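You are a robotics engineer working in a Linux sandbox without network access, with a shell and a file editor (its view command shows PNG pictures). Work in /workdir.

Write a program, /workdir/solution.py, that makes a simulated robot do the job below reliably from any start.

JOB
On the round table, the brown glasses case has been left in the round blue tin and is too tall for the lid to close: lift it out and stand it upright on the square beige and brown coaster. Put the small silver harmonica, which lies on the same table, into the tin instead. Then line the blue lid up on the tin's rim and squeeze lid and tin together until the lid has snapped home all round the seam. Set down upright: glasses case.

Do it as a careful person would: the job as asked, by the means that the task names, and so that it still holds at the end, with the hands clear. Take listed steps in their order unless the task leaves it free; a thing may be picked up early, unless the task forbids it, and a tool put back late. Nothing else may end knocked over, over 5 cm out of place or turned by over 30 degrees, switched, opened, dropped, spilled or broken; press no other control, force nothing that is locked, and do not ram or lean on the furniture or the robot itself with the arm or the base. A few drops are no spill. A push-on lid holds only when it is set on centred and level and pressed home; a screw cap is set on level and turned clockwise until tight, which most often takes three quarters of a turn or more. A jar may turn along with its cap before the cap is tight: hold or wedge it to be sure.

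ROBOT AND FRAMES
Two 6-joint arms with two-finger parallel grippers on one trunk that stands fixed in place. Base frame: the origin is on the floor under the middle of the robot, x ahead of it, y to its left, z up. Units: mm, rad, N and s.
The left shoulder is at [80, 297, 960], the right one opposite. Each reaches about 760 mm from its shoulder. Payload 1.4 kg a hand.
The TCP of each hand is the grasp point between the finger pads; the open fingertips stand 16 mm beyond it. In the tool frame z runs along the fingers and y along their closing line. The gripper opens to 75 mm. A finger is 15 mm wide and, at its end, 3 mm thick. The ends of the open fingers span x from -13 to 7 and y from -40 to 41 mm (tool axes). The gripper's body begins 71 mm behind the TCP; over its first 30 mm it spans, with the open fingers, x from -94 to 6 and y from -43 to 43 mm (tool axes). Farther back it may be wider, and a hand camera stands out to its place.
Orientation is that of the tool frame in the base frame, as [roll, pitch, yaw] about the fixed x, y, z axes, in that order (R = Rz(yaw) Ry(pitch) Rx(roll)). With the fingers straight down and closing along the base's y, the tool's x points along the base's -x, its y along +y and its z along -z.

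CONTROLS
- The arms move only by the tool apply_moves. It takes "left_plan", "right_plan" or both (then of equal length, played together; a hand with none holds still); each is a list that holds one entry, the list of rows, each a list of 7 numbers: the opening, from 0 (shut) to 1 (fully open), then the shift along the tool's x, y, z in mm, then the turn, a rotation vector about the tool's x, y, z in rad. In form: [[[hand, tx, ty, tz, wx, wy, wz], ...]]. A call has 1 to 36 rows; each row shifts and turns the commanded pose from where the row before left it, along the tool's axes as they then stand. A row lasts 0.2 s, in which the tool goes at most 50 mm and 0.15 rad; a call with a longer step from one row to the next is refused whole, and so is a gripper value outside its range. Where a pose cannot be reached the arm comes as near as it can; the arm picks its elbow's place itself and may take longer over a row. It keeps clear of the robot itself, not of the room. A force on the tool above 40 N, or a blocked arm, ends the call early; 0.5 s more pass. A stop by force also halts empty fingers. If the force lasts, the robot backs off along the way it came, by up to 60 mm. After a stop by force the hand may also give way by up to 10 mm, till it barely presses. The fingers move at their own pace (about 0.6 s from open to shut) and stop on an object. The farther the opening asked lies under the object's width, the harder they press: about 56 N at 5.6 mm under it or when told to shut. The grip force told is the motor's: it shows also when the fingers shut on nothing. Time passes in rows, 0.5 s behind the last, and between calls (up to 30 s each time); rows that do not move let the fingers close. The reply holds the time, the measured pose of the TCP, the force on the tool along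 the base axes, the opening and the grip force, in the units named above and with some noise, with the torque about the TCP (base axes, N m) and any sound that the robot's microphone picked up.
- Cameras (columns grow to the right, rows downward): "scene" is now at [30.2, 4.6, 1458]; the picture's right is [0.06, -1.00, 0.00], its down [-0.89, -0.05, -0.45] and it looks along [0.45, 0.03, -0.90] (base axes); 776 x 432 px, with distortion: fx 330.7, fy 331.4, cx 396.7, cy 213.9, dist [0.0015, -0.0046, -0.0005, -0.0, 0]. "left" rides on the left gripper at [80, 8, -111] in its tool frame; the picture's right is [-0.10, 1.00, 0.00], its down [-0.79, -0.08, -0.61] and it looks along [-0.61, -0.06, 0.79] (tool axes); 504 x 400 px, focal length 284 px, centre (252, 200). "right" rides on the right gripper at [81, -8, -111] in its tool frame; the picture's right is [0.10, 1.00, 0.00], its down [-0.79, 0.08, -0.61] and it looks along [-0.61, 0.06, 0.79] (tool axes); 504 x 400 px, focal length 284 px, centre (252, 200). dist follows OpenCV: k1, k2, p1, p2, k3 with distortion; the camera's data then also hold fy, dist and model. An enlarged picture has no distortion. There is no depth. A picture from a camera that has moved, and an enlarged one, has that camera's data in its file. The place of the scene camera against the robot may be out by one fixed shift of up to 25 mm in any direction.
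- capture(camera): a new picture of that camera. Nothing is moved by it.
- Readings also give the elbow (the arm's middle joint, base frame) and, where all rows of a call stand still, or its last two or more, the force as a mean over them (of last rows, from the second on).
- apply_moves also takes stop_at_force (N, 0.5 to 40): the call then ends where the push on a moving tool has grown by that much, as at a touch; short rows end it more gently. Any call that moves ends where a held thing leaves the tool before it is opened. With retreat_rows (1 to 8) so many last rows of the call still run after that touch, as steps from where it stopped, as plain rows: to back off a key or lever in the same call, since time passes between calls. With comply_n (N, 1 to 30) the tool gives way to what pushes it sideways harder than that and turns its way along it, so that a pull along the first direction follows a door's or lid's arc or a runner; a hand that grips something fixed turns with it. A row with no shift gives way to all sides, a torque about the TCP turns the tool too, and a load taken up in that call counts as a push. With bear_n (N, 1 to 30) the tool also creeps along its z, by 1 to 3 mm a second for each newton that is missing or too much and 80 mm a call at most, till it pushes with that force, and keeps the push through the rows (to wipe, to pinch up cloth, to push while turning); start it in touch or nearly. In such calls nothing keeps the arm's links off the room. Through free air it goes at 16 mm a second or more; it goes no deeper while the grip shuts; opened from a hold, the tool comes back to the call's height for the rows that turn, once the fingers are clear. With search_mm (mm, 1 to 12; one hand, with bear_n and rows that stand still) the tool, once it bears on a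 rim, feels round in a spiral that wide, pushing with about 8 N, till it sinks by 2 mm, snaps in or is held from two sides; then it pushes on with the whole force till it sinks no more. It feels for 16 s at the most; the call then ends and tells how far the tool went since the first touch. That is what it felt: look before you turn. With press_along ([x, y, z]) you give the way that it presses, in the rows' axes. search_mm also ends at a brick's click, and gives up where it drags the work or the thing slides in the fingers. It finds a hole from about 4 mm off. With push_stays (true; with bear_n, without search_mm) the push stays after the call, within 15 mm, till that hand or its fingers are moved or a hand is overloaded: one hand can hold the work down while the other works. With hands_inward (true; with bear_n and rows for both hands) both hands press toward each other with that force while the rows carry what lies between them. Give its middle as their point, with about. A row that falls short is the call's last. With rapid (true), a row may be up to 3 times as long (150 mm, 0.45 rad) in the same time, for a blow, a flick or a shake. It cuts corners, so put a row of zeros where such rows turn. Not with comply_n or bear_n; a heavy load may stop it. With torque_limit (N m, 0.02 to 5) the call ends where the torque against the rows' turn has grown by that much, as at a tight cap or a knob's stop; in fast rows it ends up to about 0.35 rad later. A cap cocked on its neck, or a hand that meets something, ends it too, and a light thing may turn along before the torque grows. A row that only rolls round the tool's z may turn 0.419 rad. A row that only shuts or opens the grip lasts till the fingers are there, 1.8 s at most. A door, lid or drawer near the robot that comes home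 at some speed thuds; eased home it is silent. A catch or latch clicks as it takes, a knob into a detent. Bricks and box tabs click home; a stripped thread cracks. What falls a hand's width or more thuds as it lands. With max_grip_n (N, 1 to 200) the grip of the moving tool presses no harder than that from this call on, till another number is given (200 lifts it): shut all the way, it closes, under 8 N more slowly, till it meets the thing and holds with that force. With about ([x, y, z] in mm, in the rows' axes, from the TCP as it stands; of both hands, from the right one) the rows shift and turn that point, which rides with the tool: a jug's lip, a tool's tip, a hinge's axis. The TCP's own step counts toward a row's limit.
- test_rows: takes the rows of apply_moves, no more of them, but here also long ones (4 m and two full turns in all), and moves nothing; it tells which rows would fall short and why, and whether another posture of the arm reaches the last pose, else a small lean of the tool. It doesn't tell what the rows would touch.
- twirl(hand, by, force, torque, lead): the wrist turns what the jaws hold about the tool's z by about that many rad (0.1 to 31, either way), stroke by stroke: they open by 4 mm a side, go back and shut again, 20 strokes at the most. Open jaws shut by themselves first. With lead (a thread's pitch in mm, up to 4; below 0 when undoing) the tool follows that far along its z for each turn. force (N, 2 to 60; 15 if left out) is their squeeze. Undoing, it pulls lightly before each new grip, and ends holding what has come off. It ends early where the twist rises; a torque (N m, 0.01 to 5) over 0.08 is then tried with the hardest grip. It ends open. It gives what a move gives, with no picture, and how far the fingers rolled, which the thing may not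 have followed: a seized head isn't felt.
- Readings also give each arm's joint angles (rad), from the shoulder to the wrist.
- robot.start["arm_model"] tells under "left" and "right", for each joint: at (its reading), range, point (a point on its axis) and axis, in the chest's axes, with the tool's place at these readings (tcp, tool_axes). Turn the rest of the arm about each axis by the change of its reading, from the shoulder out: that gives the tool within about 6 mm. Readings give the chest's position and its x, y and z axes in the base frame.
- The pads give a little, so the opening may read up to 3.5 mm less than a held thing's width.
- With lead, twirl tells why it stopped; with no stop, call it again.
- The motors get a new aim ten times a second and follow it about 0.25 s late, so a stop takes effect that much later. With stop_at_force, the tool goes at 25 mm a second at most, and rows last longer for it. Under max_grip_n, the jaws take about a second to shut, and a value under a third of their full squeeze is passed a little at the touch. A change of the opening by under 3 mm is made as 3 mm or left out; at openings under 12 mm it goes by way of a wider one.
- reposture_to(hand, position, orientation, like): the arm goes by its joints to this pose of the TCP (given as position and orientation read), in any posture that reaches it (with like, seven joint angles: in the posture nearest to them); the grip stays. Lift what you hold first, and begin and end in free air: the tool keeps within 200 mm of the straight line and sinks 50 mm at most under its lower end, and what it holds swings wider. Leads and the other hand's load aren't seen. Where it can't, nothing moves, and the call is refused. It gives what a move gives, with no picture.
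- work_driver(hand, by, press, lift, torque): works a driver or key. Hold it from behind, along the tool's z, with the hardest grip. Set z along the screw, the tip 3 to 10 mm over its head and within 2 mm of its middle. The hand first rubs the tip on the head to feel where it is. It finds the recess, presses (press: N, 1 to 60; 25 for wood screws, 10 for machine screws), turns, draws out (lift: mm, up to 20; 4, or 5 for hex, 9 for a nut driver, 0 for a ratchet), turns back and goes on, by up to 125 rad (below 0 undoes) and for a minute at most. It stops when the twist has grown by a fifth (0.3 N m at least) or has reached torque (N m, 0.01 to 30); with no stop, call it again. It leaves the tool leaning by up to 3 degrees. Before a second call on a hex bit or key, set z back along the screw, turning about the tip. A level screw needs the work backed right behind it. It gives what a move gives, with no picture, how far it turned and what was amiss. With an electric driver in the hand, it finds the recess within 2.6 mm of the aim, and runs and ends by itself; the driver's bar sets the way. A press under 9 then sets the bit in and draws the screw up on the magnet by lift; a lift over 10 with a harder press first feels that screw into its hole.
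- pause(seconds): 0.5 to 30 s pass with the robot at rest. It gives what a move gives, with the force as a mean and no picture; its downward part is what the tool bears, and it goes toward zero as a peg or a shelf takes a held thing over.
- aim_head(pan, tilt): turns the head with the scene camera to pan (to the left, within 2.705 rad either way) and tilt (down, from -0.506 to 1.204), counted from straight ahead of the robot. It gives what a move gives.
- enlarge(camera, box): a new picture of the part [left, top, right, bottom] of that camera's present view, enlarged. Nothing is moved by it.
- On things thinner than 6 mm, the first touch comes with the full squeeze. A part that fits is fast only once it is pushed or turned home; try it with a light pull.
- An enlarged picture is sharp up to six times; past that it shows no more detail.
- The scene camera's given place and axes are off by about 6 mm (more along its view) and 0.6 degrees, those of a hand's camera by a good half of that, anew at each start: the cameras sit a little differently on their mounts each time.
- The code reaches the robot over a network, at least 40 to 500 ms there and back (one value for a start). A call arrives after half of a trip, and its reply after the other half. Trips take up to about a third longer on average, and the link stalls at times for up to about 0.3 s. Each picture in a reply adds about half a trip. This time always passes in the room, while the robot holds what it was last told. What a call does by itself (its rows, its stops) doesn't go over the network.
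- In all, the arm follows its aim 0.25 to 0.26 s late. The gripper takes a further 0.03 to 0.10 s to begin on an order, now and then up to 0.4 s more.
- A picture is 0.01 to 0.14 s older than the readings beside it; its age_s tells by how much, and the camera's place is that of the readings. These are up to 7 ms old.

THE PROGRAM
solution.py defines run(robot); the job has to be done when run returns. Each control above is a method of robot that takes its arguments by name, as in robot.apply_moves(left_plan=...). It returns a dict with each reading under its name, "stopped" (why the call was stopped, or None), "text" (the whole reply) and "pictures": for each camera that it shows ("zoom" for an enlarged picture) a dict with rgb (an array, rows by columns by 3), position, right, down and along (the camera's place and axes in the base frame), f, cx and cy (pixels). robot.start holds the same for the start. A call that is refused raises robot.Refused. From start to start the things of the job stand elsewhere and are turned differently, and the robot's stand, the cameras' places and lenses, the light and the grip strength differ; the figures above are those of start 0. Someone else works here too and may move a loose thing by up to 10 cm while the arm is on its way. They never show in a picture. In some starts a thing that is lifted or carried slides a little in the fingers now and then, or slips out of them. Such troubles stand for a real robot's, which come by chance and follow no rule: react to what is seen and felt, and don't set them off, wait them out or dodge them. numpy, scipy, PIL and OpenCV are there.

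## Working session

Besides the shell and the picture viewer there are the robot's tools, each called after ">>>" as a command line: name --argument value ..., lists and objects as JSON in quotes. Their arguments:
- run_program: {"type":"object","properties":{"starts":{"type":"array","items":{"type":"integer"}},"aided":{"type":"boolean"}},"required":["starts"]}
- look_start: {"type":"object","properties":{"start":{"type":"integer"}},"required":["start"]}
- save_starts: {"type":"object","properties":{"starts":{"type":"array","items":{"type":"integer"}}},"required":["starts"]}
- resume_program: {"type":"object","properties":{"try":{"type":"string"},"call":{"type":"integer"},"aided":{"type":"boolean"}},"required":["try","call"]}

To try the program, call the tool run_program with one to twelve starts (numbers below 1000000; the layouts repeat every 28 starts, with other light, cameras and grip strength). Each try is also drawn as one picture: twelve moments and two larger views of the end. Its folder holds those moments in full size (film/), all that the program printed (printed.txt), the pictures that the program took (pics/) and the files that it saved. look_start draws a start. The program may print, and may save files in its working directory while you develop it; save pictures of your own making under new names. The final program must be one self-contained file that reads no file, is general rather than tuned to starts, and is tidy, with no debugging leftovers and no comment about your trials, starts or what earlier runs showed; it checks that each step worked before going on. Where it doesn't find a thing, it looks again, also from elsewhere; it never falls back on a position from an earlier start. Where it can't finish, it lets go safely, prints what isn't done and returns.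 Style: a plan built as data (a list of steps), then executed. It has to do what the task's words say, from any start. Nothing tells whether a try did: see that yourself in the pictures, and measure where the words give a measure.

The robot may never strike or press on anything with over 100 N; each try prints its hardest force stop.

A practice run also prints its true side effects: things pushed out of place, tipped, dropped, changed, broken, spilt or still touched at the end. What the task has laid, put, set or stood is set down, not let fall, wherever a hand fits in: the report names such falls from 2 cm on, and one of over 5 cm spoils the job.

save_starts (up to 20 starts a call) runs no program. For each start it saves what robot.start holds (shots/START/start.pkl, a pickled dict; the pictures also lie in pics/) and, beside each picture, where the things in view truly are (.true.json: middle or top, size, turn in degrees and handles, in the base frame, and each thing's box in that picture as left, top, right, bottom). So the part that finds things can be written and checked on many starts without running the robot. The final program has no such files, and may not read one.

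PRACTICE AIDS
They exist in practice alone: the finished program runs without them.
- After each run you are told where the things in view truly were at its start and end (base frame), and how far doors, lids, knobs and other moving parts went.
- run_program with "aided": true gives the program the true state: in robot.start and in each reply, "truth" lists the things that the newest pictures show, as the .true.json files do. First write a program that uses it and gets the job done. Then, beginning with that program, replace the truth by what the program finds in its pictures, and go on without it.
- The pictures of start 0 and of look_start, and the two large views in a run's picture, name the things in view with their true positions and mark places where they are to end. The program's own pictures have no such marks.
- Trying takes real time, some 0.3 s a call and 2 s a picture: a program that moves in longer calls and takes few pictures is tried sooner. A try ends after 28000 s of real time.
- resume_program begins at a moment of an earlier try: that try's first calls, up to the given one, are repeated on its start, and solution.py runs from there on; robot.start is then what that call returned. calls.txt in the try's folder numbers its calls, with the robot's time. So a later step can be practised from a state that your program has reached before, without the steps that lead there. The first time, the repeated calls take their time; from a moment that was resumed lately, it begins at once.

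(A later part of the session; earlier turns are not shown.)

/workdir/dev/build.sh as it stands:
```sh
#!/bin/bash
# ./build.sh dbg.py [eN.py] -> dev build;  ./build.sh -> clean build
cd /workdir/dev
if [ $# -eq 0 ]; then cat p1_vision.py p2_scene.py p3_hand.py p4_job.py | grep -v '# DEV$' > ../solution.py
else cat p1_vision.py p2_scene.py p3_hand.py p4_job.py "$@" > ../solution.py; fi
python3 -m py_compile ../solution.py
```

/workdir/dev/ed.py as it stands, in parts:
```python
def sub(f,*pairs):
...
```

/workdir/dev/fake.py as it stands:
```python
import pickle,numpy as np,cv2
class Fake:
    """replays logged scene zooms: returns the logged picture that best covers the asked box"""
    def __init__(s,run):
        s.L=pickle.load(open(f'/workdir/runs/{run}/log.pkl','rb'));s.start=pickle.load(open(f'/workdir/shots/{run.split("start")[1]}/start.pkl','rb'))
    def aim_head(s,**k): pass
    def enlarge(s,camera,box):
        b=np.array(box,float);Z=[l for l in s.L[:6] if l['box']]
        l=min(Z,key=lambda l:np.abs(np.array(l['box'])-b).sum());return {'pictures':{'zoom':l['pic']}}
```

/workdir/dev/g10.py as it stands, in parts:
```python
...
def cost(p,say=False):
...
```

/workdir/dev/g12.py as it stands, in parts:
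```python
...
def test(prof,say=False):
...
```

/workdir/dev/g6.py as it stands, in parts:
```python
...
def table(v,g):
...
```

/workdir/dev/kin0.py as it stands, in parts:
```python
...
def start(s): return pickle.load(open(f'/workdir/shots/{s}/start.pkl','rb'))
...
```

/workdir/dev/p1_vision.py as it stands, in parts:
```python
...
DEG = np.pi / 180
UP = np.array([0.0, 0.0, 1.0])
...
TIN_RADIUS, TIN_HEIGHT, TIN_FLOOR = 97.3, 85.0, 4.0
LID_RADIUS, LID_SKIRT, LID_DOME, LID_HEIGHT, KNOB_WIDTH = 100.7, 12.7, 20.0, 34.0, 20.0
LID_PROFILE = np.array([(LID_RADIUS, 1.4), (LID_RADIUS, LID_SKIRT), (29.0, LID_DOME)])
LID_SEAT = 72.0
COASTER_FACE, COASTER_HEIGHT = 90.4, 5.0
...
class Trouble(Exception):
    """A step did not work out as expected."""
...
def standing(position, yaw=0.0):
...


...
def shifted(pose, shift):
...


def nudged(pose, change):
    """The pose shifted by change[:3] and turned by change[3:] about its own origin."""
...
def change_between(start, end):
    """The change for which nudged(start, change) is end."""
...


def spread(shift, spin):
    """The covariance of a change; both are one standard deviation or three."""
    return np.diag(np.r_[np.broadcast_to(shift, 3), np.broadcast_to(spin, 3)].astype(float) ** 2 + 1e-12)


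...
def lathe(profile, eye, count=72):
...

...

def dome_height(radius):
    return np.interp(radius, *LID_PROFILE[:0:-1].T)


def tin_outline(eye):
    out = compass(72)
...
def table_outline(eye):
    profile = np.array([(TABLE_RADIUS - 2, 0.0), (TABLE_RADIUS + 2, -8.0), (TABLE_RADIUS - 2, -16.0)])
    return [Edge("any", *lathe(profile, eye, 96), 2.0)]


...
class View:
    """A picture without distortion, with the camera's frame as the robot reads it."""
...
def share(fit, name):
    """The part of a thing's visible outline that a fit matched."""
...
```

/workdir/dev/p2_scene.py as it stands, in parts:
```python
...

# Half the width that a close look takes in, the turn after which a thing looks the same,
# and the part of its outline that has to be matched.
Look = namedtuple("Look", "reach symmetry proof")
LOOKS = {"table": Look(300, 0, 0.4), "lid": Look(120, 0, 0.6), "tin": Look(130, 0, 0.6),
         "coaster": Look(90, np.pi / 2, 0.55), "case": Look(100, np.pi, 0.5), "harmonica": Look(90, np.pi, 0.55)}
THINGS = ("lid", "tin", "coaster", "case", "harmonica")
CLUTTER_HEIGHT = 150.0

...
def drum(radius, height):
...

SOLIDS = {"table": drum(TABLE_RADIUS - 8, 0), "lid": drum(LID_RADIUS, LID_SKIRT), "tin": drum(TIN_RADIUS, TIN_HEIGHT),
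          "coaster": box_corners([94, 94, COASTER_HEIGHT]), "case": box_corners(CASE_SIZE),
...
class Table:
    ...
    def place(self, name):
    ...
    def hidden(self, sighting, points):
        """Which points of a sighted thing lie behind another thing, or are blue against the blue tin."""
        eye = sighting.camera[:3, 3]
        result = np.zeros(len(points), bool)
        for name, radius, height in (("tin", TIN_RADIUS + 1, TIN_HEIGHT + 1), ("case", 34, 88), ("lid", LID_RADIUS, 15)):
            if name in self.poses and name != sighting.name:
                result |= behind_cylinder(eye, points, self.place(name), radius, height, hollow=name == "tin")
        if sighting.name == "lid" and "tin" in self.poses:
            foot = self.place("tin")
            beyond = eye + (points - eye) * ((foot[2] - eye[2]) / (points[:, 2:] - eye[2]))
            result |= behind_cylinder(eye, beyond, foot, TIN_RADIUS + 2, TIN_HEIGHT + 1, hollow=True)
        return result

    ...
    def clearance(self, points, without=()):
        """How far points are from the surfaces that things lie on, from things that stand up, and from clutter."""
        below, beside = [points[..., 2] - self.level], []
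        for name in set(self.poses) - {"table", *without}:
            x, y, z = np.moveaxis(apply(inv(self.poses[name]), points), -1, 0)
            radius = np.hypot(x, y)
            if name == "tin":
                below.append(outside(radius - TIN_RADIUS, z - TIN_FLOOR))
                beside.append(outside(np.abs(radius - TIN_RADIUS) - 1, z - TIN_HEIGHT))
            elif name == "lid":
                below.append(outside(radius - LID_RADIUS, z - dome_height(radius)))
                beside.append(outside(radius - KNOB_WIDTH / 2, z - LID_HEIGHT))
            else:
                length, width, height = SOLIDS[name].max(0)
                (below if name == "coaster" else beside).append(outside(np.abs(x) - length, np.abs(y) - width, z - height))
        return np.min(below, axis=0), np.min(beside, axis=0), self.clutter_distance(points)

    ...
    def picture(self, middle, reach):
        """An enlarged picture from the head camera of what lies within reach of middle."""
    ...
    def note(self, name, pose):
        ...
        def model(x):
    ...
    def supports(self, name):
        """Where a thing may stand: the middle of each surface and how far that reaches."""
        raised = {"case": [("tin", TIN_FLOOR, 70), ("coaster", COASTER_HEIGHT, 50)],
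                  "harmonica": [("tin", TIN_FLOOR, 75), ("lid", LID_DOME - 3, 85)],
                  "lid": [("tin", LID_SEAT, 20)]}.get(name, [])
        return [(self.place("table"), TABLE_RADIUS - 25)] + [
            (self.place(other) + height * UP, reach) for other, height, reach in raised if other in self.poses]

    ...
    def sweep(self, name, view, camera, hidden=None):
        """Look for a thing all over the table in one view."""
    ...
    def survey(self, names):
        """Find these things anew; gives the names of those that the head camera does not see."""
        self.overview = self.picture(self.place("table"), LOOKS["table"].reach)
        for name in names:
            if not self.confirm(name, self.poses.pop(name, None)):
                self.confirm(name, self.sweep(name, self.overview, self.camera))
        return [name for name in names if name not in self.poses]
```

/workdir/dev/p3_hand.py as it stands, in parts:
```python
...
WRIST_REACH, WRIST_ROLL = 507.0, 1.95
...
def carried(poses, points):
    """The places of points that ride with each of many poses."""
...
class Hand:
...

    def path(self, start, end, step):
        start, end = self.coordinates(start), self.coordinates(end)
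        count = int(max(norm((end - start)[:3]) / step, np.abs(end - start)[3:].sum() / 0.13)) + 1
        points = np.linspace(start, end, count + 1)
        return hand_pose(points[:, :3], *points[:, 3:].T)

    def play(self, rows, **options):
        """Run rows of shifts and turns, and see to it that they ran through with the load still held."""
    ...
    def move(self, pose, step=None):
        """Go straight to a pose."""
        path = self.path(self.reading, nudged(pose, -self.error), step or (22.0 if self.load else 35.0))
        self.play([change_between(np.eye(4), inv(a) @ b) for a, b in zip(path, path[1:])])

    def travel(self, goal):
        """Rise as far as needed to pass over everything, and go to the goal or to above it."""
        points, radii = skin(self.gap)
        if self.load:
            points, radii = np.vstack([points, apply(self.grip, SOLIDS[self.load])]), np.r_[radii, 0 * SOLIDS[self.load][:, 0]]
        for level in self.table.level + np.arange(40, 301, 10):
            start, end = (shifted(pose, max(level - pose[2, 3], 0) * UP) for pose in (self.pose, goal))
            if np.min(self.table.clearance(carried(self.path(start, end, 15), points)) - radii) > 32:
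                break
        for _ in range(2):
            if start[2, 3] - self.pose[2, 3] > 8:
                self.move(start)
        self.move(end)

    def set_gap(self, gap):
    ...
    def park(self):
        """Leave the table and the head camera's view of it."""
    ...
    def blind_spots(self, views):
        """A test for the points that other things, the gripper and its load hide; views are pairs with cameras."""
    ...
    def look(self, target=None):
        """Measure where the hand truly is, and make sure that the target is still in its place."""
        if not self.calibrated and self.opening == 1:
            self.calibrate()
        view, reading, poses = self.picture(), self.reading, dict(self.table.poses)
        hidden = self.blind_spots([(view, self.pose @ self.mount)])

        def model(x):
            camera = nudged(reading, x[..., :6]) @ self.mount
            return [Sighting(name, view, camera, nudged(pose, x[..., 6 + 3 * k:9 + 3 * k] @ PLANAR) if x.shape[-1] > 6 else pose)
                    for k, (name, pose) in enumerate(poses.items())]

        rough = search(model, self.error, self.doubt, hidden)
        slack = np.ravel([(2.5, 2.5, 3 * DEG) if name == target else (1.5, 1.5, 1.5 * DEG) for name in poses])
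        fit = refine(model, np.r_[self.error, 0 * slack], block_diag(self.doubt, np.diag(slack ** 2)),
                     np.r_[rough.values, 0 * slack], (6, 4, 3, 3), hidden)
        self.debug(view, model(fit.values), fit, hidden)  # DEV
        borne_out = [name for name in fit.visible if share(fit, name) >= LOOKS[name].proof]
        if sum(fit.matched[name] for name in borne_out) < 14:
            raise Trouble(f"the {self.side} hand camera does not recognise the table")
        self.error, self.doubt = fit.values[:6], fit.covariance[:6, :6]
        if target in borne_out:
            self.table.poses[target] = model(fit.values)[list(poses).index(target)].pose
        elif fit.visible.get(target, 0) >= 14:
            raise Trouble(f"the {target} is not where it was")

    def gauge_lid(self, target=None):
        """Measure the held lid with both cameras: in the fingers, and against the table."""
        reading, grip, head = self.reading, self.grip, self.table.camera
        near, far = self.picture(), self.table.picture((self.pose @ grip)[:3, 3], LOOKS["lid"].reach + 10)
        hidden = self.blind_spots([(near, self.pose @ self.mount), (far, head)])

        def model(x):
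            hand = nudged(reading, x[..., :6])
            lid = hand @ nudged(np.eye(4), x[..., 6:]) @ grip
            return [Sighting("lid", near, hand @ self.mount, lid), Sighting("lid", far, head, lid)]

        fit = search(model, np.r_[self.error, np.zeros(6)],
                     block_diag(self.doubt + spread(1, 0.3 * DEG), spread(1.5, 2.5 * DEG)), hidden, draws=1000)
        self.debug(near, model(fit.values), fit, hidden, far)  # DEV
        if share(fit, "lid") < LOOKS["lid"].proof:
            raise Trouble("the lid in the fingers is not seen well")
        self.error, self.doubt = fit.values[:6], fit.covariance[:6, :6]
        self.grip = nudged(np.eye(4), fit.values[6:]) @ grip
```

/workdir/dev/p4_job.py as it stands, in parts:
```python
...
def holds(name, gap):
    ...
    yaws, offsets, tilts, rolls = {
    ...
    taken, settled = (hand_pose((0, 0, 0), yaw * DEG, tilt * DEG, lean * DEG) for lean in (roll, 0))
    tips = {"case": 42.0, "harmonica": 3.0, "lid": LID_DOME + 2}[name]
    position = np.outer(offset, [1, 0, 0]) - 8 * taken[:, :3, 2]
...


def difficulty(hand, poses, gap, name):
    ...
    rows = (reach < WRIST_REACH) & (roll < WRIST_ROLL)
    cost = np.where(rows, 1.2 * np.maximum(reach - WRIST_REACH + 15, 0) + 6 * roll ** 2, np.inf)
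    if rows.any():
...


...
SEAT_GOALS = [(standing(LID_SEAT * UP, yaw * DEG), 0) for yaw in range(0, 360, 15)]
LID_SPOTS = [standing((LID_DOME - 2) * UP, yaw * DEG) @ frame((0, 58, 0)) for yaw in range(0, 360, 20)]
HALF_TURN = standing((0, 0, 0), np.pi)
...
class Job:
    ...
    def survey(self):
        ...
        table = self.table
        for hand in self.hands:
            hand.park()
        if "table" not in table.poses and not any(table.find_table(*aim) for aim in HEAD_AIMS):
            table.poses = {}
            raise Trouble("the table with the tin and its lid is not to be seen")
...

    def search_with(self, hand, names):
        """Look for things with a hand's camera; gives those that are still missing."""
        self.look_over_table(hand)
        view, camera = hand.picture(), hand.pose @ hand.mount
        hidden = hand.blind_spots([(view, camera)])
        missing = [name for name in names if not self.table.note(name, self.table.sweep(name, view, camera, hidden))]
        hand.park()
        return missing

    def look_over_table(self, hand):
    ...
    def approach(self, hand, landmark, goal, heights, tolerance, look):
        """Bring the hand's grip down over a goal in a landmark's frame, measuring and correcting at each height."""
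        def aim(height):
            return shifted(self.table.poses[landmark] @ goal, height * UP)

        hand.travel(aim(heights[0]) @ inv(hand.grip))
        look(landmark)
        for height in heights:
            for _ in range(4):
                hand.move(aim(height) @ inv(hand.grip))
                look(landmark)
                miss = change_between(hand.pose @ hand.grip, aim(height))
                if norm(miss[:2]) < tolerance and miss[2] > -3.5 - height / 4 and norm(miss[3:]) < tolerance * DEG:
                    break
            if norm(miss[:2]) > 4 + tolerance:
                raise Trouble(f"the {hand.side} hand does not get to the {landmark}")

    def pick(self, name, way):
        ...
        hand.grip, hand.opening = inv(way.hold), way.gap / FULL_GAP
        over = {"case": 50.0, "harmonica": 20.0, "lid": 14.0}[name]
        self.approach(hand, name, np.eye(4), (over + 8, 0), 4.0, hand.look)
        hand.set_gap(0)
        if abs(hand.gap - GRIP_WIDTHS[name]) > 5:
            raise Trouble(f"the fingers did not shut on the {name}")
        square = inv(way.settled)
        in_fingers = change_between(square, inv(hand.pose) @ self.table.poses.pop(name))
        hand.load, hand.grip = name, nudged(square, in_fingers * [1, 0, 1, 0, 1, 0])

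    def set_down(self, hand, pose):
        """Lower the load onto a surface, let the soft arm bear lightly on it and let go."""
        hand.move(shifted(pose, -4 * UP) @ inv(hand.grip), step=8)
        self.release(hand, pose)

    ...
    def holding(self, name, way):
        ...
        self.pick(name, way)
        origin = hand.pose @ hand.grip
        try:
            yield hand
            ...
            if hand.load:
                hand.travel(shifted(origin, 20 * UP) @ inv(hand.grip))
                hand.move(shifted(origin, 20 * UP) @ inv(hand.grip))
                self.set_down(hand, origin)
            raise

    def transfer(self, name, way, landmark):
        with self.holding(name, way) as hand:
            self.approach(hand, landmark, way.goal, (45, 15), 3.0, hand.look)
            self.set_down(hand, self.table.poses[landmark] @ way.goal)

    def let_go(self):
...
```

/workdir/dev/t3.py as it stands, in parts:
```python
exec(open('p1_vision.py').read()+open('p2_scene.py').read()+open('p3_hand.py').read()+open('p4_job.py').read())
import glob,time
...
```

```bash
cd /workdir/dev && cat > g13.py <<'E'
__name__='x'
exec(open('g10.py').read())
exec(open('g12.py').read().split('test([(100.7')[0].split('\n',1)[1])
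F=F[:4]
profile=lambda p:np.array(p)
for prof in ([(100.7,1.4),(100.7,12.7),(98.5,16),(95,18),(29,19.5)],[(100.7,1.4),(100.7,12.7),(98.3,16.5),(94,19),(29,19.5)],[(100.5,1.4),(100.5,13),(98.5,16.5),(95,18.5),(29,19.5)],[(100.3,0.7),(100.3,13),(98.5,16.5),(95,18.5),(29,19.5)],[(100.7,1.4),(100.7,12.7),(98,17),(29,19.5)]):
    test(prof);print('  hand',cost(prof))
cost(prof,True)
E
python3 g13.py 2>&1 | tail -22
```

```text
{'glasses case': ([480.0, 230.0, 709.0], 90.0, 0), 'coaster': ([615.0, 120.0, 662.0], 90.0, 0), 'harmonica': ([627.0, -46.0, 670.0], -169.0, 0), 'biscuit tin': ([480.0, 230.0, 702.0], 90.0, 0), 'lid': ([440.0, 20.0, 677.0], 90.0, 0)}
[(100.7, 1.4), (100.7, 12.7), (98.5, 16), (95, 18), (29, 19.5)] [ 0.24 -0.19  0.1   0.14 -0.08  9.93] [0.14 0.11 0.11 0.09 0.09 5.14]
  hand 0.4985440177997347
[(100.7, 1.4), (100.7, 12.7), (98.3, 16.5), (94, 19), (29, 19.5)] [ 0.23 -0.19  0.11  0.15 -0.06  9.9 ] [0.14 0.11 0.1  0.09 0.08 5.14]
  hand 0.48618677178124853
[(100.5, 1.4), (100.5, 13), (98.5, 16.5), (95, 18.5), (29, 19.5)] [-0.04 -0.02 -0.06  0.03  0.02 10.76] [0.14 0.11 0.09 0.09 0.05 5.14]
  hand 0.4843907217664831
[(100.3, 0.7), (100.3, 13), (98.5, 16.5), (95, 18.5), (29, 19.5)] [-0.12  0.16 -0.14 -0.13 -0.02 11.42] [0.13 0.09 0.09 0.07 0.04 5.18]
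  hand 0.47277216918084625
[(100.7, 1.4), (100.7, 12.7), (98, 17), (29, 19.5)] [ 0.23 -0.19  0.12  0.15 -0.06  9.89] [0.14 0.11 0.1  0.09 0.08 5.14]
  hand 0.4951352914231014
2 0.39 {'tin': (24, 28), 'case': (7, 7), 'lid': (59, 60), 'coaster': (35, 40)} [ 12.34 -13.59  11.16] [-3.43  4.06 -0.89]
5 0.32 {'coaster': (21, 21), 'lid': (10, 10)} [ 9.92 -5.62 -2.07] [-2.38  5.66  1.38]
6 0.36 {'tin': (14, 23), 'lid': (33, 33), 'coaster': (31, 40)} [ 15.  -16.1  -4.1] [-3.54  5.33  0.36]
7 0.37 {'tin': (24, 25), 'lid': (25, 25), 'coaster': (40, 40)} [ 18.86 -19.84  -4.03] [-3.32  5.39  0.63]
10 0.91 {'tin': (18, 22), 'lid': (26, 26), 'coaster': (19, 36)} [ 12.67 -16.86  -2.97] [-3.35  4.94 -0.24]
12 0.36 {'tin': (26, 38), 'case': (15, 15), 'lid': (65, 65), 'coaster': (40, 40)} [ 13.4  -15.81   9.58] [-3.49  4.43 -0.51]
19 0.35 {'tin': (19, 25), 'lid': (34, 34), 'coaster': (36, 40)} [ 15.7  -17.22  -3.97] [-3.61  5.25  0.42]
21 0.83 {'tin': (15, 21), 'lid': (24, 25), 'coaster': (19, 31)} [ 13.59 -17.51  -2.97] [-2.98  5.2  -0.29]
23 0.36 {'tin': (25, 38), 'case': (15, 15), 'lid': (64, 64), 'coaster': (40, 40)} [ 14.21 -17.08   9.46] [-3.38  4.47 -0.68]
31 0.42 {'tin': (16, 24), 'lid': (30, 31), 'coaster': (37, 40)} [ 15.91 -17.43  -3.73] [-3.57  5.39  0.4 ]
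36 0.76 {'tin': (15, 20), 'lid': (25, 25), 'coaster': (20, 36)} [ 12.69 -16.43  -2.23] [-3.25  4.8  -0.44]
```

```bash
cd /workdir/dev && cat > g14.py <<'E'
__name__='x'
exec(open('g10.py').read())
profile=lambda p:np.array(p)
prof=[(100.4,1),(100.4,13),(98.5,16.5),(95,18.5),(29,19.5)]
K=[0]
def pix(self,points):
    n=points[..., :2] / np.maximum(points[..., 2:], 1)
    return self.centre + self.focal *n*(1+K[0]*np.minimum(np.sum(n**2,-1,keepdims=True),2))
View.pixels=pix
for f in (272,278,284,290,296):
    out=[]
    for k in (-0.03,-0.015,0,0.015,0.03):
        K[0]=k
        for _,_,v,_ in V: v.focal=f
        out.append(round(float(cost(prof)),3))
    print(f,out,flush=True)
E
python3 g14.py 2>&1 | tail -5
```

```text
272 [0.618, 0.592, 0.542, 0.517, 0.522]
278 [0.582, 0.539, 0.506, 0.489, 0.482]
284 [0.539, 0.5, 0.482, 0.454, 0.461]
290 [0.499, 0.466, 0.447, 0.43, 0.449]
296 [0.466, 0.45, 0.44, 0.426, 0.444]
```

```bash
cd /workdir/dev && cat e5.py e6.py; cut -c1-200 ../runs/009_start1/printed.txt | tail -30; echo; cut -c1-200 ../runs/008_start1/printed.txt | tail -22; cat ed.py
```

```text
def run(robot):
    robot = Spy(robot)
    try: go(robot)
    finally: robot.save()
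def go(robot):
    table, (L, R) = restore(robot, "/workdir/runs/007_start1/state32.pkl")
    L.reply = robot.start; L.load = None; L.opening = 0
    top = table.place("tin") + 72 * UP
    robot.loud = False
    for d in compass(6):
        p = top + 86 * d + (14 + 16) * UP
        L.move(hand_pose(p + 40 * UP, -30 * DEG)); L.move(hand_pose(p + 3 * UP, -30 * DEG))
        robot.loud = True
        L.play(np.zeros((8, 6)), bear_n=28); tell(robot, "lid")
        robot.loud = False
        L.move(shifted(L.pose, 110 * UP))
    robot.loud = True
    L.set_gap(75)
    g = hand_pose(top + 38 * UP, -30 * DEG)
    L.move(shifted(g, 60 * UP)); L.move(shifted(g, 20 * UP)); L.move(g); L.set_gap(0)
    for k in range(4):
        L.move(shifted(L.pose, 10 * UP)); tell(robot, "lid", "tin")
def run(robot):
    robot = Spy(robot)
    try: go(robot)
    finally: robot.save()
def go(robot):
    table, (L, R) = restore(robot, "/workdir/runs/007_start1/state23.pkl")
    robot.loud = False
    def truth():
        robot.capture(camera="scene"); t = TRUE["lid"]; return np.array(t["centre"]) - [430, 280, 677], t["tilt"], t["foot_top_z"][0] - 660, TRUE["biscuit tin"]["centre"][:2]
    for off in ((3, 0), (0, 4), (-6, 0), (0, -8)):
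        for k in range(4):
            d = truth()[0]
            L.move(shifted(L.pose, np.r_[off - d[:2], (115, 102, 95, 91)[k] - d[2]]))
        print("off", off, truth())
        for k in range(4):
            L.move(shifted(L.pose, -8 * UP)); print("    ", truth(), L.reply["left_contact_force"])
        L.play(np.zeros((12, 6)), bear_n=20); print("   pressed", truth(), L.reply["left_contact_force"])
        L.move(shifted(L.pose, 60 * UP))
off (3, 0) (array([ 2.,  0., 91.]), 1, 89.0, [430.0, 280.0])
     (array([ 3.,  0., 85.]), 1, 83.0, [430.0, 280.0]) [-1.1, -0.1, 0.9]
     (array([ 4.,  0., 82.]), 4, 73.0, [430.0, 280.0]) [-1.0, -0.4, 3.8]
     (array([ 4.,  0., 79.]), 5, 69.0, [430.0, 280.0]) [-2.0, -0.7, 6.3]
     (array([ 4.,  0., 78.]), 5, 70.0, [430.0, 280.0]) [-3.3, -0.8, 9.0]
   pressed (array([ 4.,  0., 78.]), 5, 70.0, [430.0, 280.0]) [-4.5, 0.2, 19.5]
off (0, 4) (array([-2.,  5., 92.]), 4, 83.0, [429.0, 280.0])
     (array([ 1.,  5., 87.]), 3, 79.0, [429.0, 280.0]) [-1.2, 0.5, 1.4]
     (array([ 1.,  5., 82.]), 3, 75.0, [429.0, 280.0]) [-1.5, 0.5, 2.4]
     (array([ 1.,  5., 81.]), 3, 74.0, [429.0, 280.0]) [-1.0, 0.2, 6.7]
     (array([ 1.,  5., 81.]), 3, 73.0, [429.0, 280.0]) [-1.1, -0.4, 9.2]
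   pressed (array([ 1.,  5., 79.]), 5, 67.0, [429.0, 280.0]) [-6.2, 0.1, 20.0]
off (-6, 0) (array([-3.,  1., 93.]), 5, 82.0, [428.0, 281.0])
     (array([-2.,  1., 85.]), 4, 76.0, [428.0, 281.0]) [-0.2, -0.6, 1.3]
     (array([-2.,  2., 77.]), 4, 68.0, [428.0, 281.0]) [0.0, -0.4, 1.2]
     (array([-2.,  2., 76.]), 4, 69.0, [428.0, 281.0]) [-1.5, 0.2, 5.0]
     (array([-1.,  2., 76.]), 3, 69.0, [428.0, 281.0]) [-2.8, 0.6, 8.2]
  c58 t93 l p [426.8 280.9 763.8] F [-5.5 -0.8 18.8] gap 20.0 55.8  ['heard: snap']
   pressed (array([-2.,  1., 71.]), 0, 70.0, [428.0, 281.0]) [-5.5, -0.8, 18.8]
  c60 t94 l p [424.1 281.3 773.9] F [ 0.9 -1.3 -5.6] gap 20.0 56.5  ['heard: pop']
off (0, -8) (array([-1., -8., 89.]), 2, 86.0, [426.0, 280.0])
     (array([ 1., -8., 87.]), 1, 84.0, [426.0, 280.0]) [-0.7, -0.4, 2.2]
     (array([ 2., -7., 85.]), 0, 84.0, [426.0, 280.0]) [-0.9, 0.1, 4.7]
     (array([ 3., -7., 82.]), 4, 71.0, [426.0, 280.0]) [0.0, -0.3, 7.4]
     (array([ 3., -7., 82.]), 4, 71.0, [426.0, 280.0]) [-0.8, -0.4, 10.2]
   pressed (array([ 3., -7., 80.]), 6, 64.0, [426.0, 280.0]) [-3.4, -0.1, 18.9]

   TRUE lid ([430.0, 280.0, 749.0], 90.0, 0, [732.0, 766.0])
  c23 t107 l p [388.3 206.9 761.6] F [-4.4  0.9 23.2] gap 0.0 43.3  
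   TRUE lid ([430.0, 280.0, 749.0], 90.0, 0, [732.0, 766.0])
  c28 t113 l p [470.5 207.  761.8] F [-2.6 -1.1 17.1] gap 0.0 42.7  
   TRUE lid ([430.0, 280.0, 749.0], 90.0, 0, [732.0, 766.0])
  c31 t116 l p [465.6 211.3 821. ] F [-1.7  0.6 -1.6] gap 75.0 0.1  
  c32 t117 l p [429.3 280.9 832.3] F [ 6.1 -1.7  0. ] gap 75.0 0.1  
  c33 t118 l p [432.7 280.7 799.9] F [-1.9 -1.1  1.9] gap 75.0 0.0  
  c34 t119 l p [426.6 281.8 770.3] F [-2.4  0.5  2.2] gap 75.0 0.1  
  c35 t120 l p [427.2 282.1 769.8] F [-1.1  0.1  2.1] gap 20.1 56.2  
  c36 t121 l p [425.8 281.9 770.8] F [-1.   0.4 -4.1] gap 20.1 56.2  ['heard: pop']
   TRUE lid ([429.0, 281.0, 749.0], 90.0, 0, [732.0, 767.0])
   TRUE tin ([430.0, 280.0, 702.0], 90.0, 0, [660.0, 745.0])
  c38 t122 l p [425.4 282.2 777.1] F [ 0.2 -0.6 -4.5] gap 20.1 56.3  
   TRUE lid ([429.0, 280.0, 756.0], 90.0, 0, [738.0, 773.0])
   TRUE tin ([429.0, 280.0, 702.0], 90.0, 0, [660.0, 745.0])
  c40 t123 l p [422.5 282.6 787.7] F [-0.6 -1.6 -4. ] gap 20.1 55.9  
   TRUE lid ([425.0, 281.0, 766.0], 90.0, 1, [747.0, 786.0])
   TRUE tin ([429.0, 280.0, 702.0], 90.0, 0, [660.0, 745.0])
  c42 t124 l p [421.7 282.6 796.8] F [ 1.  -0.6 -4.4] gap 20.1 55.8  
   TRUE lid ([424.0, 281.0, 775.0], 90.0, 2, [756.0, 795.0])
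   TRUE tin ([429.0, 280.0, 702.0], 90.0, 0, [660.0, 745.0])
def sub(f,*pairs):
    s=open(f).read()
    for a,b in pairs:
        assert s.count(a)==1,(f,a,s.count(a))
        s=s.replace(a,b)
    open(f,'w').write(s)
```

```bash
cd /workdir/dev
python3 - <<'E'
from ed import sub
sub('p1_vision.py',
("""LID_RADIUS, LID_SKIRT, LID_DOME, LID_HEIGHT, KNOB_WIDTH = 100.7, 12.7, 20.0, 34.0, 20.0
LID_PROFILE = np.array([(LID_RADIUS, 1.4), (LID_RADIUS, LID_SKIRT), (29.0, LID_DOME)])
""","""LID_RADIUS, LID_TOP, LID_HEIGHT, KNOB_WIDTH = 100.4, 18.5, 34.0, 20.0
LID_PROFILE = np.array([(LID_RADIUS, 1.0), (LID_RADIUS, 13.0), (98.5, 16.5), (95.0, LID_TOP)])
"""),
("""def dome_height(radius):
    return np.interp(radius, *LID_PROFILE[:0:-1].T)


""",""),
("*lathe(profile, eye, 96), 2.0)","*lathe(profile, eye, 96), 3.0)"))
sub('p2_scene.py',
("drum(LID_RADIUS, LID_SKIRT)","drum(LID_RADIUS, LID_TOP)"),
('("lid", LID_RADIUS, 15)','("lid", LID_RADIUS, LID_TOP)'),
("z - dome_height(radius)","z - LID_TOP"),
('("lid", LID_DOME - 3, 85)','("lid", LID_TOP - 1.5, 85)'))
sub('p3_hand.py',
("""        count = int(max(norm((end - start)[:3]) / step, np.abs(end - start)[3:].sum() / 0.13)) + 1
        points = np.linspace(start, end, count + 1)
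""","""        count = int(np.pi / 2 * max(norm((end - start)[:3]) / step, np.abs(end - start)[3:].sum() / 0.14)) + 4
        points = start + np.outer(np.sin(np.linspace(0, np.pi / 2, count + 1)) ** 2, end - start)
"""),
("""    def path(self, start, end, step):
""","""    def path(self, start, end, step):
        \"\"\"Poses from start to end that ease in and out, no more than step apart.\"\"\"
"""),
("""step or (22.0 if self.load else 35.0))
        self.play([change_between(np.eye(4), inv(a) @ b) for a, b in zip(path, path[1:])])
""","""step or (30.0 if self.load else 45.0))
        self.play([change_between(np.eye(4), inv(a) @ b) for a, b in zip(path, path[1:])])

    def reach(self, pose, tolerance, step=None):
        \"\"\"Go to a pose, and make up for what the soft joints fall short by.\"\"\"
        for _ in range(4):
            self.move(pose, step)
            if is_small(change_between(self.pose, pose), tolerance):
                break
            step = 5.0
"""),
("""            if np.min(self.table.clearance(carried(self.path(start, end, 15), points)) - radii) > 32:
                break
        for _ in range(2):
            if start[2, 3] - self.pose[2, 3] > 8:
                self.move(start)
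        self.move(end)
""","""            room = np.min(self.table.clearance(carried(self.path(start, end, 20), points)) - radii, axis=(1, 2))
            if np.all(room > (30, 30, 12)):
                break
        if start[2, 3] - self.pose[2, 3] > 5:
            self.reach(start, 8)
        self.move(end)
"""),
('''        """Measure where the hand truly is, and make sure that the target is still in its place."""''',
 '''        """Measure where the hand truly is; gives the target's pose as seen from here, if it is still in its place."""'''),
("""        slack = np.ravel([(2.5, 2.5, 3 * DEG) if name == target else (1.5, 1.5, 1.5 * DEG) for name in poses])
""","""        slack = np.ravel([(LOOKS[name].slack, LOOKS[name].slack, 2.5 * DEG) for name in poses])
"""),
("(6, 4, 3, 3), hidden)\n        self.debug(view","(10, 6, 4, 3, 3), hidden)\n        self.debug(view"),
("""share(fit, name) >= LOOKS[name].proof]
        if sum(fit.matched[name] for name in borne_out) < 14:
            raise Trouble(f"the {self.side} hand camera does not recognise the table")
        self.error, self.doubt = fit.values[:6], fit.covariance[:6, :6]
        if target in borne_out:
            self.table.poses[target] = model(fit.values)[list(poses).index(target)].pose
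        elif fit.visible.get(target, 0) >= 14:
            raise Trouble(f"the {target} is not where it was")
""","""share(fit, name) >= 0.8 * LOOKS[name].proof]
        if target not in borne_out and fit.visible.get(target, 0) >= 14:
            raise Trouble(f"the {target} is not where it was")
        if sum(fit.matched[name] for name in borne_out) >= 14:
            self.error, self.doubt = fit.values[:6], fit.covariance[:6, :6]
            poses = {sighting.name: sighting.pose for sighting in model(fit.values)}
        elif target is None:
            raise Trouble(f"the {self.side} hand camera does not recognise the table")
        return poses.get(target)
"""),
('''    def gauge_lid(self, target=None):
        """Measure the held lid with both cameras: in the fingers, and against the table."""''',
'''    def gauge_lid(self, target=None):
        """Measure the held lid with both cameras, in the fingers and against the table; gives the target's pose."""'''),
("""        self.grip = nudged(np.eye(4), fit.values[6:]) @ grip
""","""        self.grip = nudged(np.eye(4), fit.values[6:]) @ grip
        return self.table.poses.get(target)
"""))
sub('p1_vision.py',("def spread(shift","""def is_small(change, tolerance):
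    \"\"\"Whether a change is within so many mm, and half as many degrees.\"\"\"
    return norm(change[:3]) < tolerance and norm(change[3:]) < (0.5 + tolerance / 2) * DEG


def spread(shift"""))
sub('p2_scene.py',
("""# Half the width that a close look takes in, the turn after which a thing looks the same,
# and the part of its outline that has to be matched.
Look = namedtuple("Look", "reach symmetry proof")
LOOKS = {"table": Look(300, 0, 0.4), "lid": Look(120, 0, 0.6), "tin": Look(130, 0, 0.6),
         "coaster": Look(90, np.pi / 2, 0.55), "case": Look(100, np.pi, 0.5), "harmonica": Look(90, np.pi, 0.55)}
""","""# Half the width that a close look takes in, the turn after which a thing looks the same,
# the part of its outline that has to be matched, and how far it may lie from its place on the map.
Look = namedtuple("Look", "reach symmetry proof slack")
LOOKS = {"table": Look(300, 0, 0.4, 6.0), "lid": Look(120, 0, 0.6, 2.0), "tin": Look(130, 0, 0.6, 2.0),
         "coaster": Look(90, np.pi / 2, 0.55, 2.0), "case": Look(100, np.pi, 0.5, 3.0),
         "harmonica": Look(90, np.pi, 0.55, 2.5)}
"""))
sub('p4_job.py',
('"lid": LID_DOME + 2}','"lid": LID_TOP + 3.5}'),
("1.2 * np.maximum(reach - WRIST_REACH + 15, 0) + 6 * roll ** 2","np.maximum(reach - WRIST_REACH + 40, 0) ** 2 / 25 + 6 * roll ** 2"),
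("standing((LID_DOME - 2) * UP","standing((LID_TOP - 1) * UP"),
('''        def aim(height):
            return shifted(self.table.poses[landmark] @ goal, height * UP)

        hand.travel(aim(heights[0]) @ inv(hand.grip))
        look(landmark)
        for height in heights:
            for _ in range(4):
                hand.move(aim(height) @ inv(hand.grip))
                look(landmark)
                miss = change_between(hand.pose @ hand.grip, aim(height))
                if norm(miss[:2]) < tolerance and miss[2] > -3.5 - height / 4 and norm(miss[3:]) < tolerance * DEG:
                    break
            if norm(miss[:2]) > 4 + tolerance:
                raise Trouble(f"the {hand.side} hand does not get to the {landmark}")
''','''        hand.travel(shifted(self.table.poses[landmark] @ goal, heights[0] * UP) @ inv(hand.grip))
        aim = look(landmark) @ goal
        for height in heights:
            allowed = tolerance + (height - heights[-1]) / 12
            for _ in range(3):
                hand.reach(shifted(aim, height * UP) @ inv(hand.grip), allowed, step=20)
                aim = look(landmark) @ goal
                miss = change_between(hand.pose @ hand.grip, shifted(aim, height * UP))
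                if is_small(miss * [1, 1, 0.8, 1, 1, 1], allowed + 1):
                    break
            if norm(miss[:2]) > allowed + 5:
                raise Trouble(f"the {hand.side} hand does not get to the {landmark}")
        return aim
'''),
('''        over = {"case": 50.0, "harmonica": 20.0, "lid": 14.0}[name]
        self.approach(hand, name, np.eye(4), (over + 8, 0), 4.0, hand.look)
''','''        over, tolerance = {"case": (60, 4.5), "harmonica": (30, 3.5), "lid": (25, 2.5)}[name]
        pose = self.approach(hand, name, np.eye(4), (over, 0), tolerance, hand.look)
'''),
('''        square = inv(way.settled)
        in_fingers = change_between(square, inv(hand.pose) @ self.table.poses.pop(name))
''','''        del self.table.poses[name]
        square = inv(way.settled)
        in_fingers = change_between(square, inv(hand.pose) @ pose)
'''),
("hand.move(shifted(pose, -4 * UP) @ inv(hand.grip), step=8)","hand.move(shifted(pose, -4 * UP) @ inv(hand.grip), step=6)"),
('''        origin = hand.pose @ hand.grip
''','''        origin, error = hand.pose @ hand.grip, hand.error
'''),
('''                hand.travel(shifted(origin, 20 * UP) @ inv(hand.grip))
                hand.move(shifted(origin, 20 * UP) @ inv(hand.grip))
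''','''                hand.travel(shifted(origin, 20 * UP) @ inv(hand.grip))
                hand.error = error
                hand.reach(shifted(origin, 20 * UP) @ inv(hand.grip), 4, step=20)
'''),
('''            self.approach(hand, landmark, way.goal, (45, 15), 3.0, hand.look)
            self.set_down(hand, self.table.poses[landmark] @ way.goal)
''','''            self.set_down(hand, self.approach(hand, landmark, way.goal, (45, 15), 3.5, hand.look))
'''),
('''        for hand in self.hands:
            if missing:
                missing = self.search_with(hand, missing)
''','''        for hand in self.hands:
            if missing or not hand.calibrated:
                missing = self.search_with(hand, missing)
'''),
('''        view, camera = hand.picture(), hand.pose @ hand.mount
        hidden = hand.blind_spots([(view, camera)])
        missing = [name for name in names if not self.table.note(name, self.table.sweep(name, view, camera, hidden))]
        hand.park()
        return missing
''','''        for name in names:
            view, camera = hand.picture(), hand.pose @ hand.mount
            self.table.note(name, self.table.sweep(name, view, camera, hand.blind_spots([(view, camera)])))
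        hand.park()
        return [name for name in names if name not in self.table.poses]
'''))
E
grep -n "LID_DOME\|LID_SKIRT" p*.py; python3 t3.py
```

```text
005_start0 [] 1.3 False
    harmonica right 126 58.0 [599.6 -48.2 689.4  11.1  35.    0. ] -35.0 -> [411.5 -34.4 706.9   0.   35.   -0. ] 1.9
    case left 60 74.0 [485.4 238.5 732.7 -88.8  30.    0. ] 4.0 -> [616.1 125.3 733.7   0.5  30.   -0. ] 1.9
    harmonica left 21 58.0 [434.1 -34.4 707.4   0.   15.   -0. ] -12.0 -> [454.1 233.9 693.9   0.   15.    0. ] 2.0
    lid left 6 50.0 [444.9  24.3 708.6 -30.   10.   -0. ] -1.0 -> [482.8 234.2 780.6 -15.   10.    0. ] 2.0
005_start1 [] 1.3 False
    harmonica right 114 58.0 [565.6  57.6 698.3  31.1  40.   -0. ] -15.0 -> [393.2 126.  715.8   0.   40.    0. ] 2.1
    case left 40 74.0 [451.1 281.8 742.2 -89.   25.    0. ] 3.0 -> [580.8 166.6 743.2  -0.5  25.   -0. ] 2.1
    harmonica left 27 44.0 [407.  125.3 718.6   0.   10.    5. ] -1.0 -> [448.7 277.  705.1   0.   10.    0. ] 2.2
    lid left 0 50.0 [408.4  68.  717.2 -30.   -0.    0. ] 0.0 -> [450.1 277.7 789.2  -0.    0.    0. ] 2.2
005_start12 [] 1.3 False
    harmonica right 166 58.0 [603.7 -24.  697.3  93.7  40.  -15. ] -5.0 -> [428.6  83.2 714.8  20.   40.   -0. ] 2.0
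    case left 59 74.0 [494.7 244.  733.3 -89.5  30.    0. ] 4.0 -> [624.7 129.1 734.3   0.1  30.   -0. ] 2.0
    harmonica left 22 58.0 [422.7  79.4 708.   20.   15.   -0. ] -12.0 -> [463.6 239.  694.5   0.   15.    0. ] 2.1
    lid left 6 50.0 [452.6  29.7 709.2 -30.   10.   -0. ] -1.0 -> [492.3 239.4 781.2 -15.   10.    0. ] 2.1
005_start19 [] 1.3 False
    harmonica left 144 44.0 [591.4  37.1 684.4 -52.4  35.   -0. ] -25.0 -> [424.6 125.2 701.9   0.   35.    0. ] 2.1
    case left 40 74.0 [440.7 281.3 727.9 -89.2  25.    0. ] 3.0 -> [571.  167.  728.9  -0.   25.   -0. ] 2.1
    harmonica left 27 44.0 [397.8 124.5 704.3   0.   10.    5. ] 1.0 -> [438.2 276.3 690.8   0.   10.    0. ] 2.2
    lid left 0 50.0 [399.2  67.2 702.9 -30.   -0.    0. ] 0.0 -> [439.6 277.  774.9  -0.    0.    0. ] 2.3
005_start2 [] 1.4 False
    harmonica right 138 58.0 [593.9 -11.2 682.5  72.5  45.   -5. ] -16.0 -> [310.1 107.5 700.   20.   45.    0. ] 2.1
    case left 38 60.0 [386.7 268.6 723.2 -89.3   0.   -0. ] 0.0 -> [520.5 156.8 724.2 -90.3   0.   -0. ] 2.1
    harmonica left 22 58.0 [314.3 108.5 698.5  20.   10.    0. ] -11.0 -> [374.7 267.6 685.    0.   10.    0. ] 2.3
    lid left 0 50.0 [344.8  57.8 699.2 -45.   -0.    0. ] 0.0 -> [386.1 267.6 771.2   0.    0.    0. ] 2.3
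005_start21 [] 1.3 False
    harmonica right 188 58.0 [552.4   6.  718.1 103.6  30.  -20. ] -4.0 -> [392.4  78.6 735.6  20.   30.   -0. ] 1.9
    case left 59 74.0 [457.3 238.4 751.2 -89.2  30.    0. ] 4.0 -> [587.5 123.8 752.2   0.1  30.   -0. ] 1.9
    harmonica left 22 58.0 [385.6  73.6 725.9  20.   15.   -0. ] -12.0 -> [426.3 233.3 712.4  -0.   15.    0. ] 2.0
    lid left 6 50.0 [415.6  23.9 727.1 -30.   10.    0. ] -1.0 -> [455.  233.7 799.1 -15.   10.    0. ] 2.1
005_start5 [] 1.3 False
    harmonica right 200 58.0 [662.2 -22.1 702.1  59.6  50.  -15. ] -36.0 -> [409.3 121.  719.6   0.   50.    0. ] 1.9
    case left 48 74.0 [486.9 276.4 739.3 -89.3  30.    0. ] 4.0 -> [616.7 161.4 740.3  -0.2  30.   -0. ] 1.9
    harmonica left 27 44.0 [444.  119.  715.9   0.   10.    5. ] -1.0 -> [484.5 270.9 702.4  -0.   10.    0. ] 2.0
    lid left 0 50.0 [445.4  61.7 714.5 -30.   -0.    0. ] 0.0 -> [485.9 271.6 786.5  -0.    0.    0. ] 2.0
005_start6 [] 1.3 False
    harmonica right 144 58.0 [584.2  -1.9 697.6  86.3  45.   -5. ] -16.0 -> [368.5  78.7 715.1  20.   45.   -0. ] 2.1
    case left 38 74.0 [441.8 243.6 739.4 -89.   25.    0. ] 3.0 -> [573.9 131.  740.4   0.5  25.   -0. ] 2.1
    harmonica left 23 58.0 [372.1  79.5 713.8  20.   15.   -0. ] -12.0 -> [410.9 239.4 700.3   0.   15.    0. ] 2.2
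    lid left 0 50.0 [403.2  29.1 714.3 -45.    0.   -0. ] 0.0 -> [441.  239.4 786.3 -15.    0.    0. ] 2.2
005_start9 [] 1.4 False
    harmonica right 107 58.0 [525.7 -69.3 693.1  74.6  25.   -0. ] -13.0 -> [353.8  72.3 710.6  20.   25.   -0. ] 2.1
    case left 38 74.0 [426.8 236.5 736.1 -89.3  25.    0. ] 3.0 -> [557.7 122.6 737.1   0.   25.   -0. ] 2.1
    harmonica left 23 58.0 [355.   72.7 710.6  20.   15.   -0. ] -12.0 -> [396.  232.3 697.1   0.   15.    0. ] 2.2
    lid left 0 50.0 [386.2  22.4 711.1 -45.    0.   -0. ] 0.0 -> [426.  232.3 783.1 -15.    0.    0. ] 2.3
```

```bash
cd /workdir/dev && ./build.sh dbg.py
```

```text
(no output)
```

>>> run_program --starts '[0]' --aided true

```text
start 0: the program ran to its end; ended at 517 s after 360 calls; force stops 1, the hardest at 40 N; side effects: none; picture: runs/011_start0/film.png
truly, at the start (base frame, mm): glasses case middle [480.0, 230.0, 709.0], turned 90.0 degrees; coaster middle [615.0, 120.0, 662.0], turned 90.0 degrees; harmonica middle [627.0, -46.0, 670.0], turned -169.0 degrees; biscuit tin top [480.0, 230.0, 664.0], turned 90.0 degrees; biscuit tin middle [480.0, 230.0, 702.0], turned 90.0 degrees; lid middle [440.0, 20.0, 677.0], turned 90.0 degrees; controller piano sixth a key middle [270.0, 512.0, 758.0], slid to -0.0 (shut 0.0, open 10.0); controller piano sixth b key middle [295.0, 514.0, 758.0], slid to -0.0 (shut 0.0, open 10.0); controller piano sixth g key middle [245.0, 509.0, 758.0], slid to -0.0 (shut 0.0, open 10.0); controller piano seventh c key middle [314.0, 517.0, 758.0], slid to -0.0 (shut 0.0, open 10.0); controller piano sixth f key middle [220.0, 507.0, 758.0], slid to -0.0 (shut 0.0, open 10.0); controller piano seventh d key middle [340.0, 519.0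, 758.0], slid to -0.0 (shut 0.0, open 10.0); controller piano sixth e key middle [201.0, 507.0, 758.0], slid to -0.0 (shut 0.0, open 10.0); controller piano seventh e key middle [365.0, 521.0, 758.0], slid to -0.0 (shut 0.0, open 10.0); controller piano sixth d key middle [175.0, 505.0, 758.0], slid to -0.0 (shut 0.0, open 10.0); controller piano seventh f key middle [385.0, 521.0, 758.0], slid to -0.0 (shut 0.0, open 10.0)
truly, at the end (base frame, mm): glasses case middle [621.0, 120.0, 710.0], turned -180.0 degrees; coaster middle [615.0, 120.0, 662.0], turned 90.0 degrees; biscuit tin middle [462.0, 232.0, 702.0], turned 89.0 degrees; controller piano sixth g key middle [245.0, 509.0, 758.0], slid to -0.0 (shut 0.0, open 10.0); controller piano sixth f key middle [220.0, 507.0, 758.0], slid to -0.0 (shut 0.0, open 10.0); controller piano sixth a key middle [270.0, 512.0, 758.0], slid to -0.0 (shut 0.0, open 10.0); controller piano sixth f sharp key middle [228.0, 543.0, 770.0], slid to -0.0 (shut 0.0, open 10.0); controller piano sixth g sharp key middle [255.0, 545.0, 770.0], slid to -0.0 (shut 0.0, open 10.0); controller piano sixth e key middle [201.0, 507.0, 758.0], slid to -0.0 (shut 0.0, open 10.0); controller piano sixth b key middle [295.0, 514.0, 758.0], slid to -0.0 (shut 0.0, open 10.0); controller piano sixth a sharp key middle [281.0, 548.0, 770.0], slid to -0.0 (shut 0.0, open 10.0); controller piano sixth d sharp key middle [186.0, 539.0, 770.0], slid to -0.0 (shut 0.0, open 10.0); controller piano sixth d key middle [175.0, 505.0, 758.0], slid to -0.0 (shut 0.0, open 10.0); controller piano seventh c key middle [314.0, 517.0, 758.0], slid to -0.0 (shut 0.0, open 10.0); controller piano sixth c sharp key middle [159.0, 537.0, 770.0], slid to -0.0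 (shut 0.0, open 10.0); controller piano seventh c sharp key middle [323.0, 552.0, 770.0], slid to -0.0 (shut 0.0, open 10.0)
truly, parts that move: controller piano sixth a key slides from 0 (shut) to 10 (open) mm: -0 at the start, -0 to -0 on the way, -0 at the end; controller piano sixth b key slides from 0 (shut) to 10 (open) mm: -0 at the start, -0 to -0 on the way, -0 at the end; controller piano sixth g key slides from 0 (shut) to 10 (open) mm: -0 at the start, -0 to -0 on the way, -0 at the end; controller piano seventh c key slides from 0 (shut) to 10 (open) mm: -0 at the start, -0 to -0 on the way, -0 at the end; controller piano sixth f key slides from 0 (shut) to 10 (open) mm: -0 at the start, -0 to -0 on the way, -0 at the end; controller piano seventh d key slides from 0 (shut) to 10 (open) mm: -0 at the start, -0 to -0 on the way, -0 at the end; controller piano sixth e key slides from 0 (shut) to 10 (open) mm: -0 at the start, -0 to -0 on the way, -0 at the end; controller piano seventh e key slides from 0 (shut) to 10 (open) mm: -0 at the start, -0 to -0 on the way, -0 at the end
 of the hand at the tin
Trouble: there is no way to move the harmonica
SURVEY#109 tin [466.9 235.3 670.5] lid [-0.4  0.1 72. ] -0 coa [ 153.5 -110.2   -0. ] 1 cas [ 160.  -110.3    5. ] -2 har [ 148.4 -143.7   -0. ] 1 missing []
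   TRUE tin [462. 232. 660.] lid [ 0.  0. 71.] 118/0 coa [ 153. -112.    0.] 90/0 cas [ 159. -112.    5.] -180/0 har [-15.   0.   4.] 179/0
Next: bring the harmonica within reach of the hand at the tin
Trouble: there is no way to move the harmonica
SURVEY#110 tin [466.9 235.3 670.5] lid [-0.4  0.1 72. ] -0 coa [ 153.5 -110.2   -0. ] 1 cas [ 159.9 -110.4    5. ] -2 har [ 148.4 -143.7   -0. ] 1 missing []
   TRUE tin [462. 232. 660.] lid [ 0.  0. 71.] 118/0 coa [ 153. -112.    0.] 90/0 cas [ 159. -112.    5.] -180/0 har [-15.   0.   4.] 179/0
Next: bring the harmonica within reach of the hand at the tin
Trouble: there is no way to move the harmonica
SURVEY#111 tin [466.9 235.3 670.5] lid [-0.4  0.1 72. ] -0 coa [ 153.5 -110.2   -0. ] 1 cas [ 159.9 -110.3    5. ] -2 har [ 148.4 -143.7   -0. ] 1 missing []
   TRUE tin [462. 232. 660.] lid [ 0.  0. 71.] 118/0 coa [ 153. -112.    0.] 90/0 cas [ 159. -112.    5.] -180/0 har [-15.   0.   4.] 179/0
Next: bring the harmonica within reach of the hand at the tin
Trouble: there is no way to move the harmonica
SURVEY#112 tin [466.9 235.3 670.5] lid [-0.4  0.2 72. ] -0 coa [ 153.5 -110.2   -0. ] 1 cas [ 159.9 -110.3    5. ] -2 har [ 148.4 -143.7   -0. ] 1 missing []
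   TRUE tin [462. 232. 660.] lid [ 0.  0. 71.] 118/0 coa [ 153. -112.    0.] 90/0 cas [ 159. -112.    5.] -180/0 har [-15.   0.   4.] 179/0
Next: bring the harmonica within reach of the hand at the tin
Trouble: there is no way to move the harmonica
SURVEY#113 tin [466.9 235.3 670.5] lid [-0.4  0.1 72. ] -0 coa [ 153.5 -110.2   -0. ] 1 cas [ 160.  -110.2    5. ] -2 har [ 148.4 -143.7   -0. ] 1 missing []
   TRUE tin [462. 232. 660.] lid [ 0.  0. 71.] 118/0 coa [ 153. -112.    0.] 90/0 cas [ 159. -112.    5.] -180/0 har [-15.   0.   4.] 179/0
Next: bring the harmonica within reach of the hand at the tin
Trouble: there is no way to move the harmonica
SURVEY#114 tin [466.9 235.3 670.5] lid [-0.4  0.1 72. ] -0 coa [ 153.5 -110.2   -0. ] 1 cas [ 160.1 -110.     5. ] -2 har [ 148.4 -143.7   -0. ] 1 missing []
   TRUE tin [462. 232. 660.] lid [ 0.  0. 71.] 118/0 coa [ 153. -112.    0.] 90/0 cas [ 159. -112.    5.] -180/0 har [-15.   0.   4.] 179/0
Not done: bring the harmonica within reach of the hand at the tin; lay the harmonica in the tin
```

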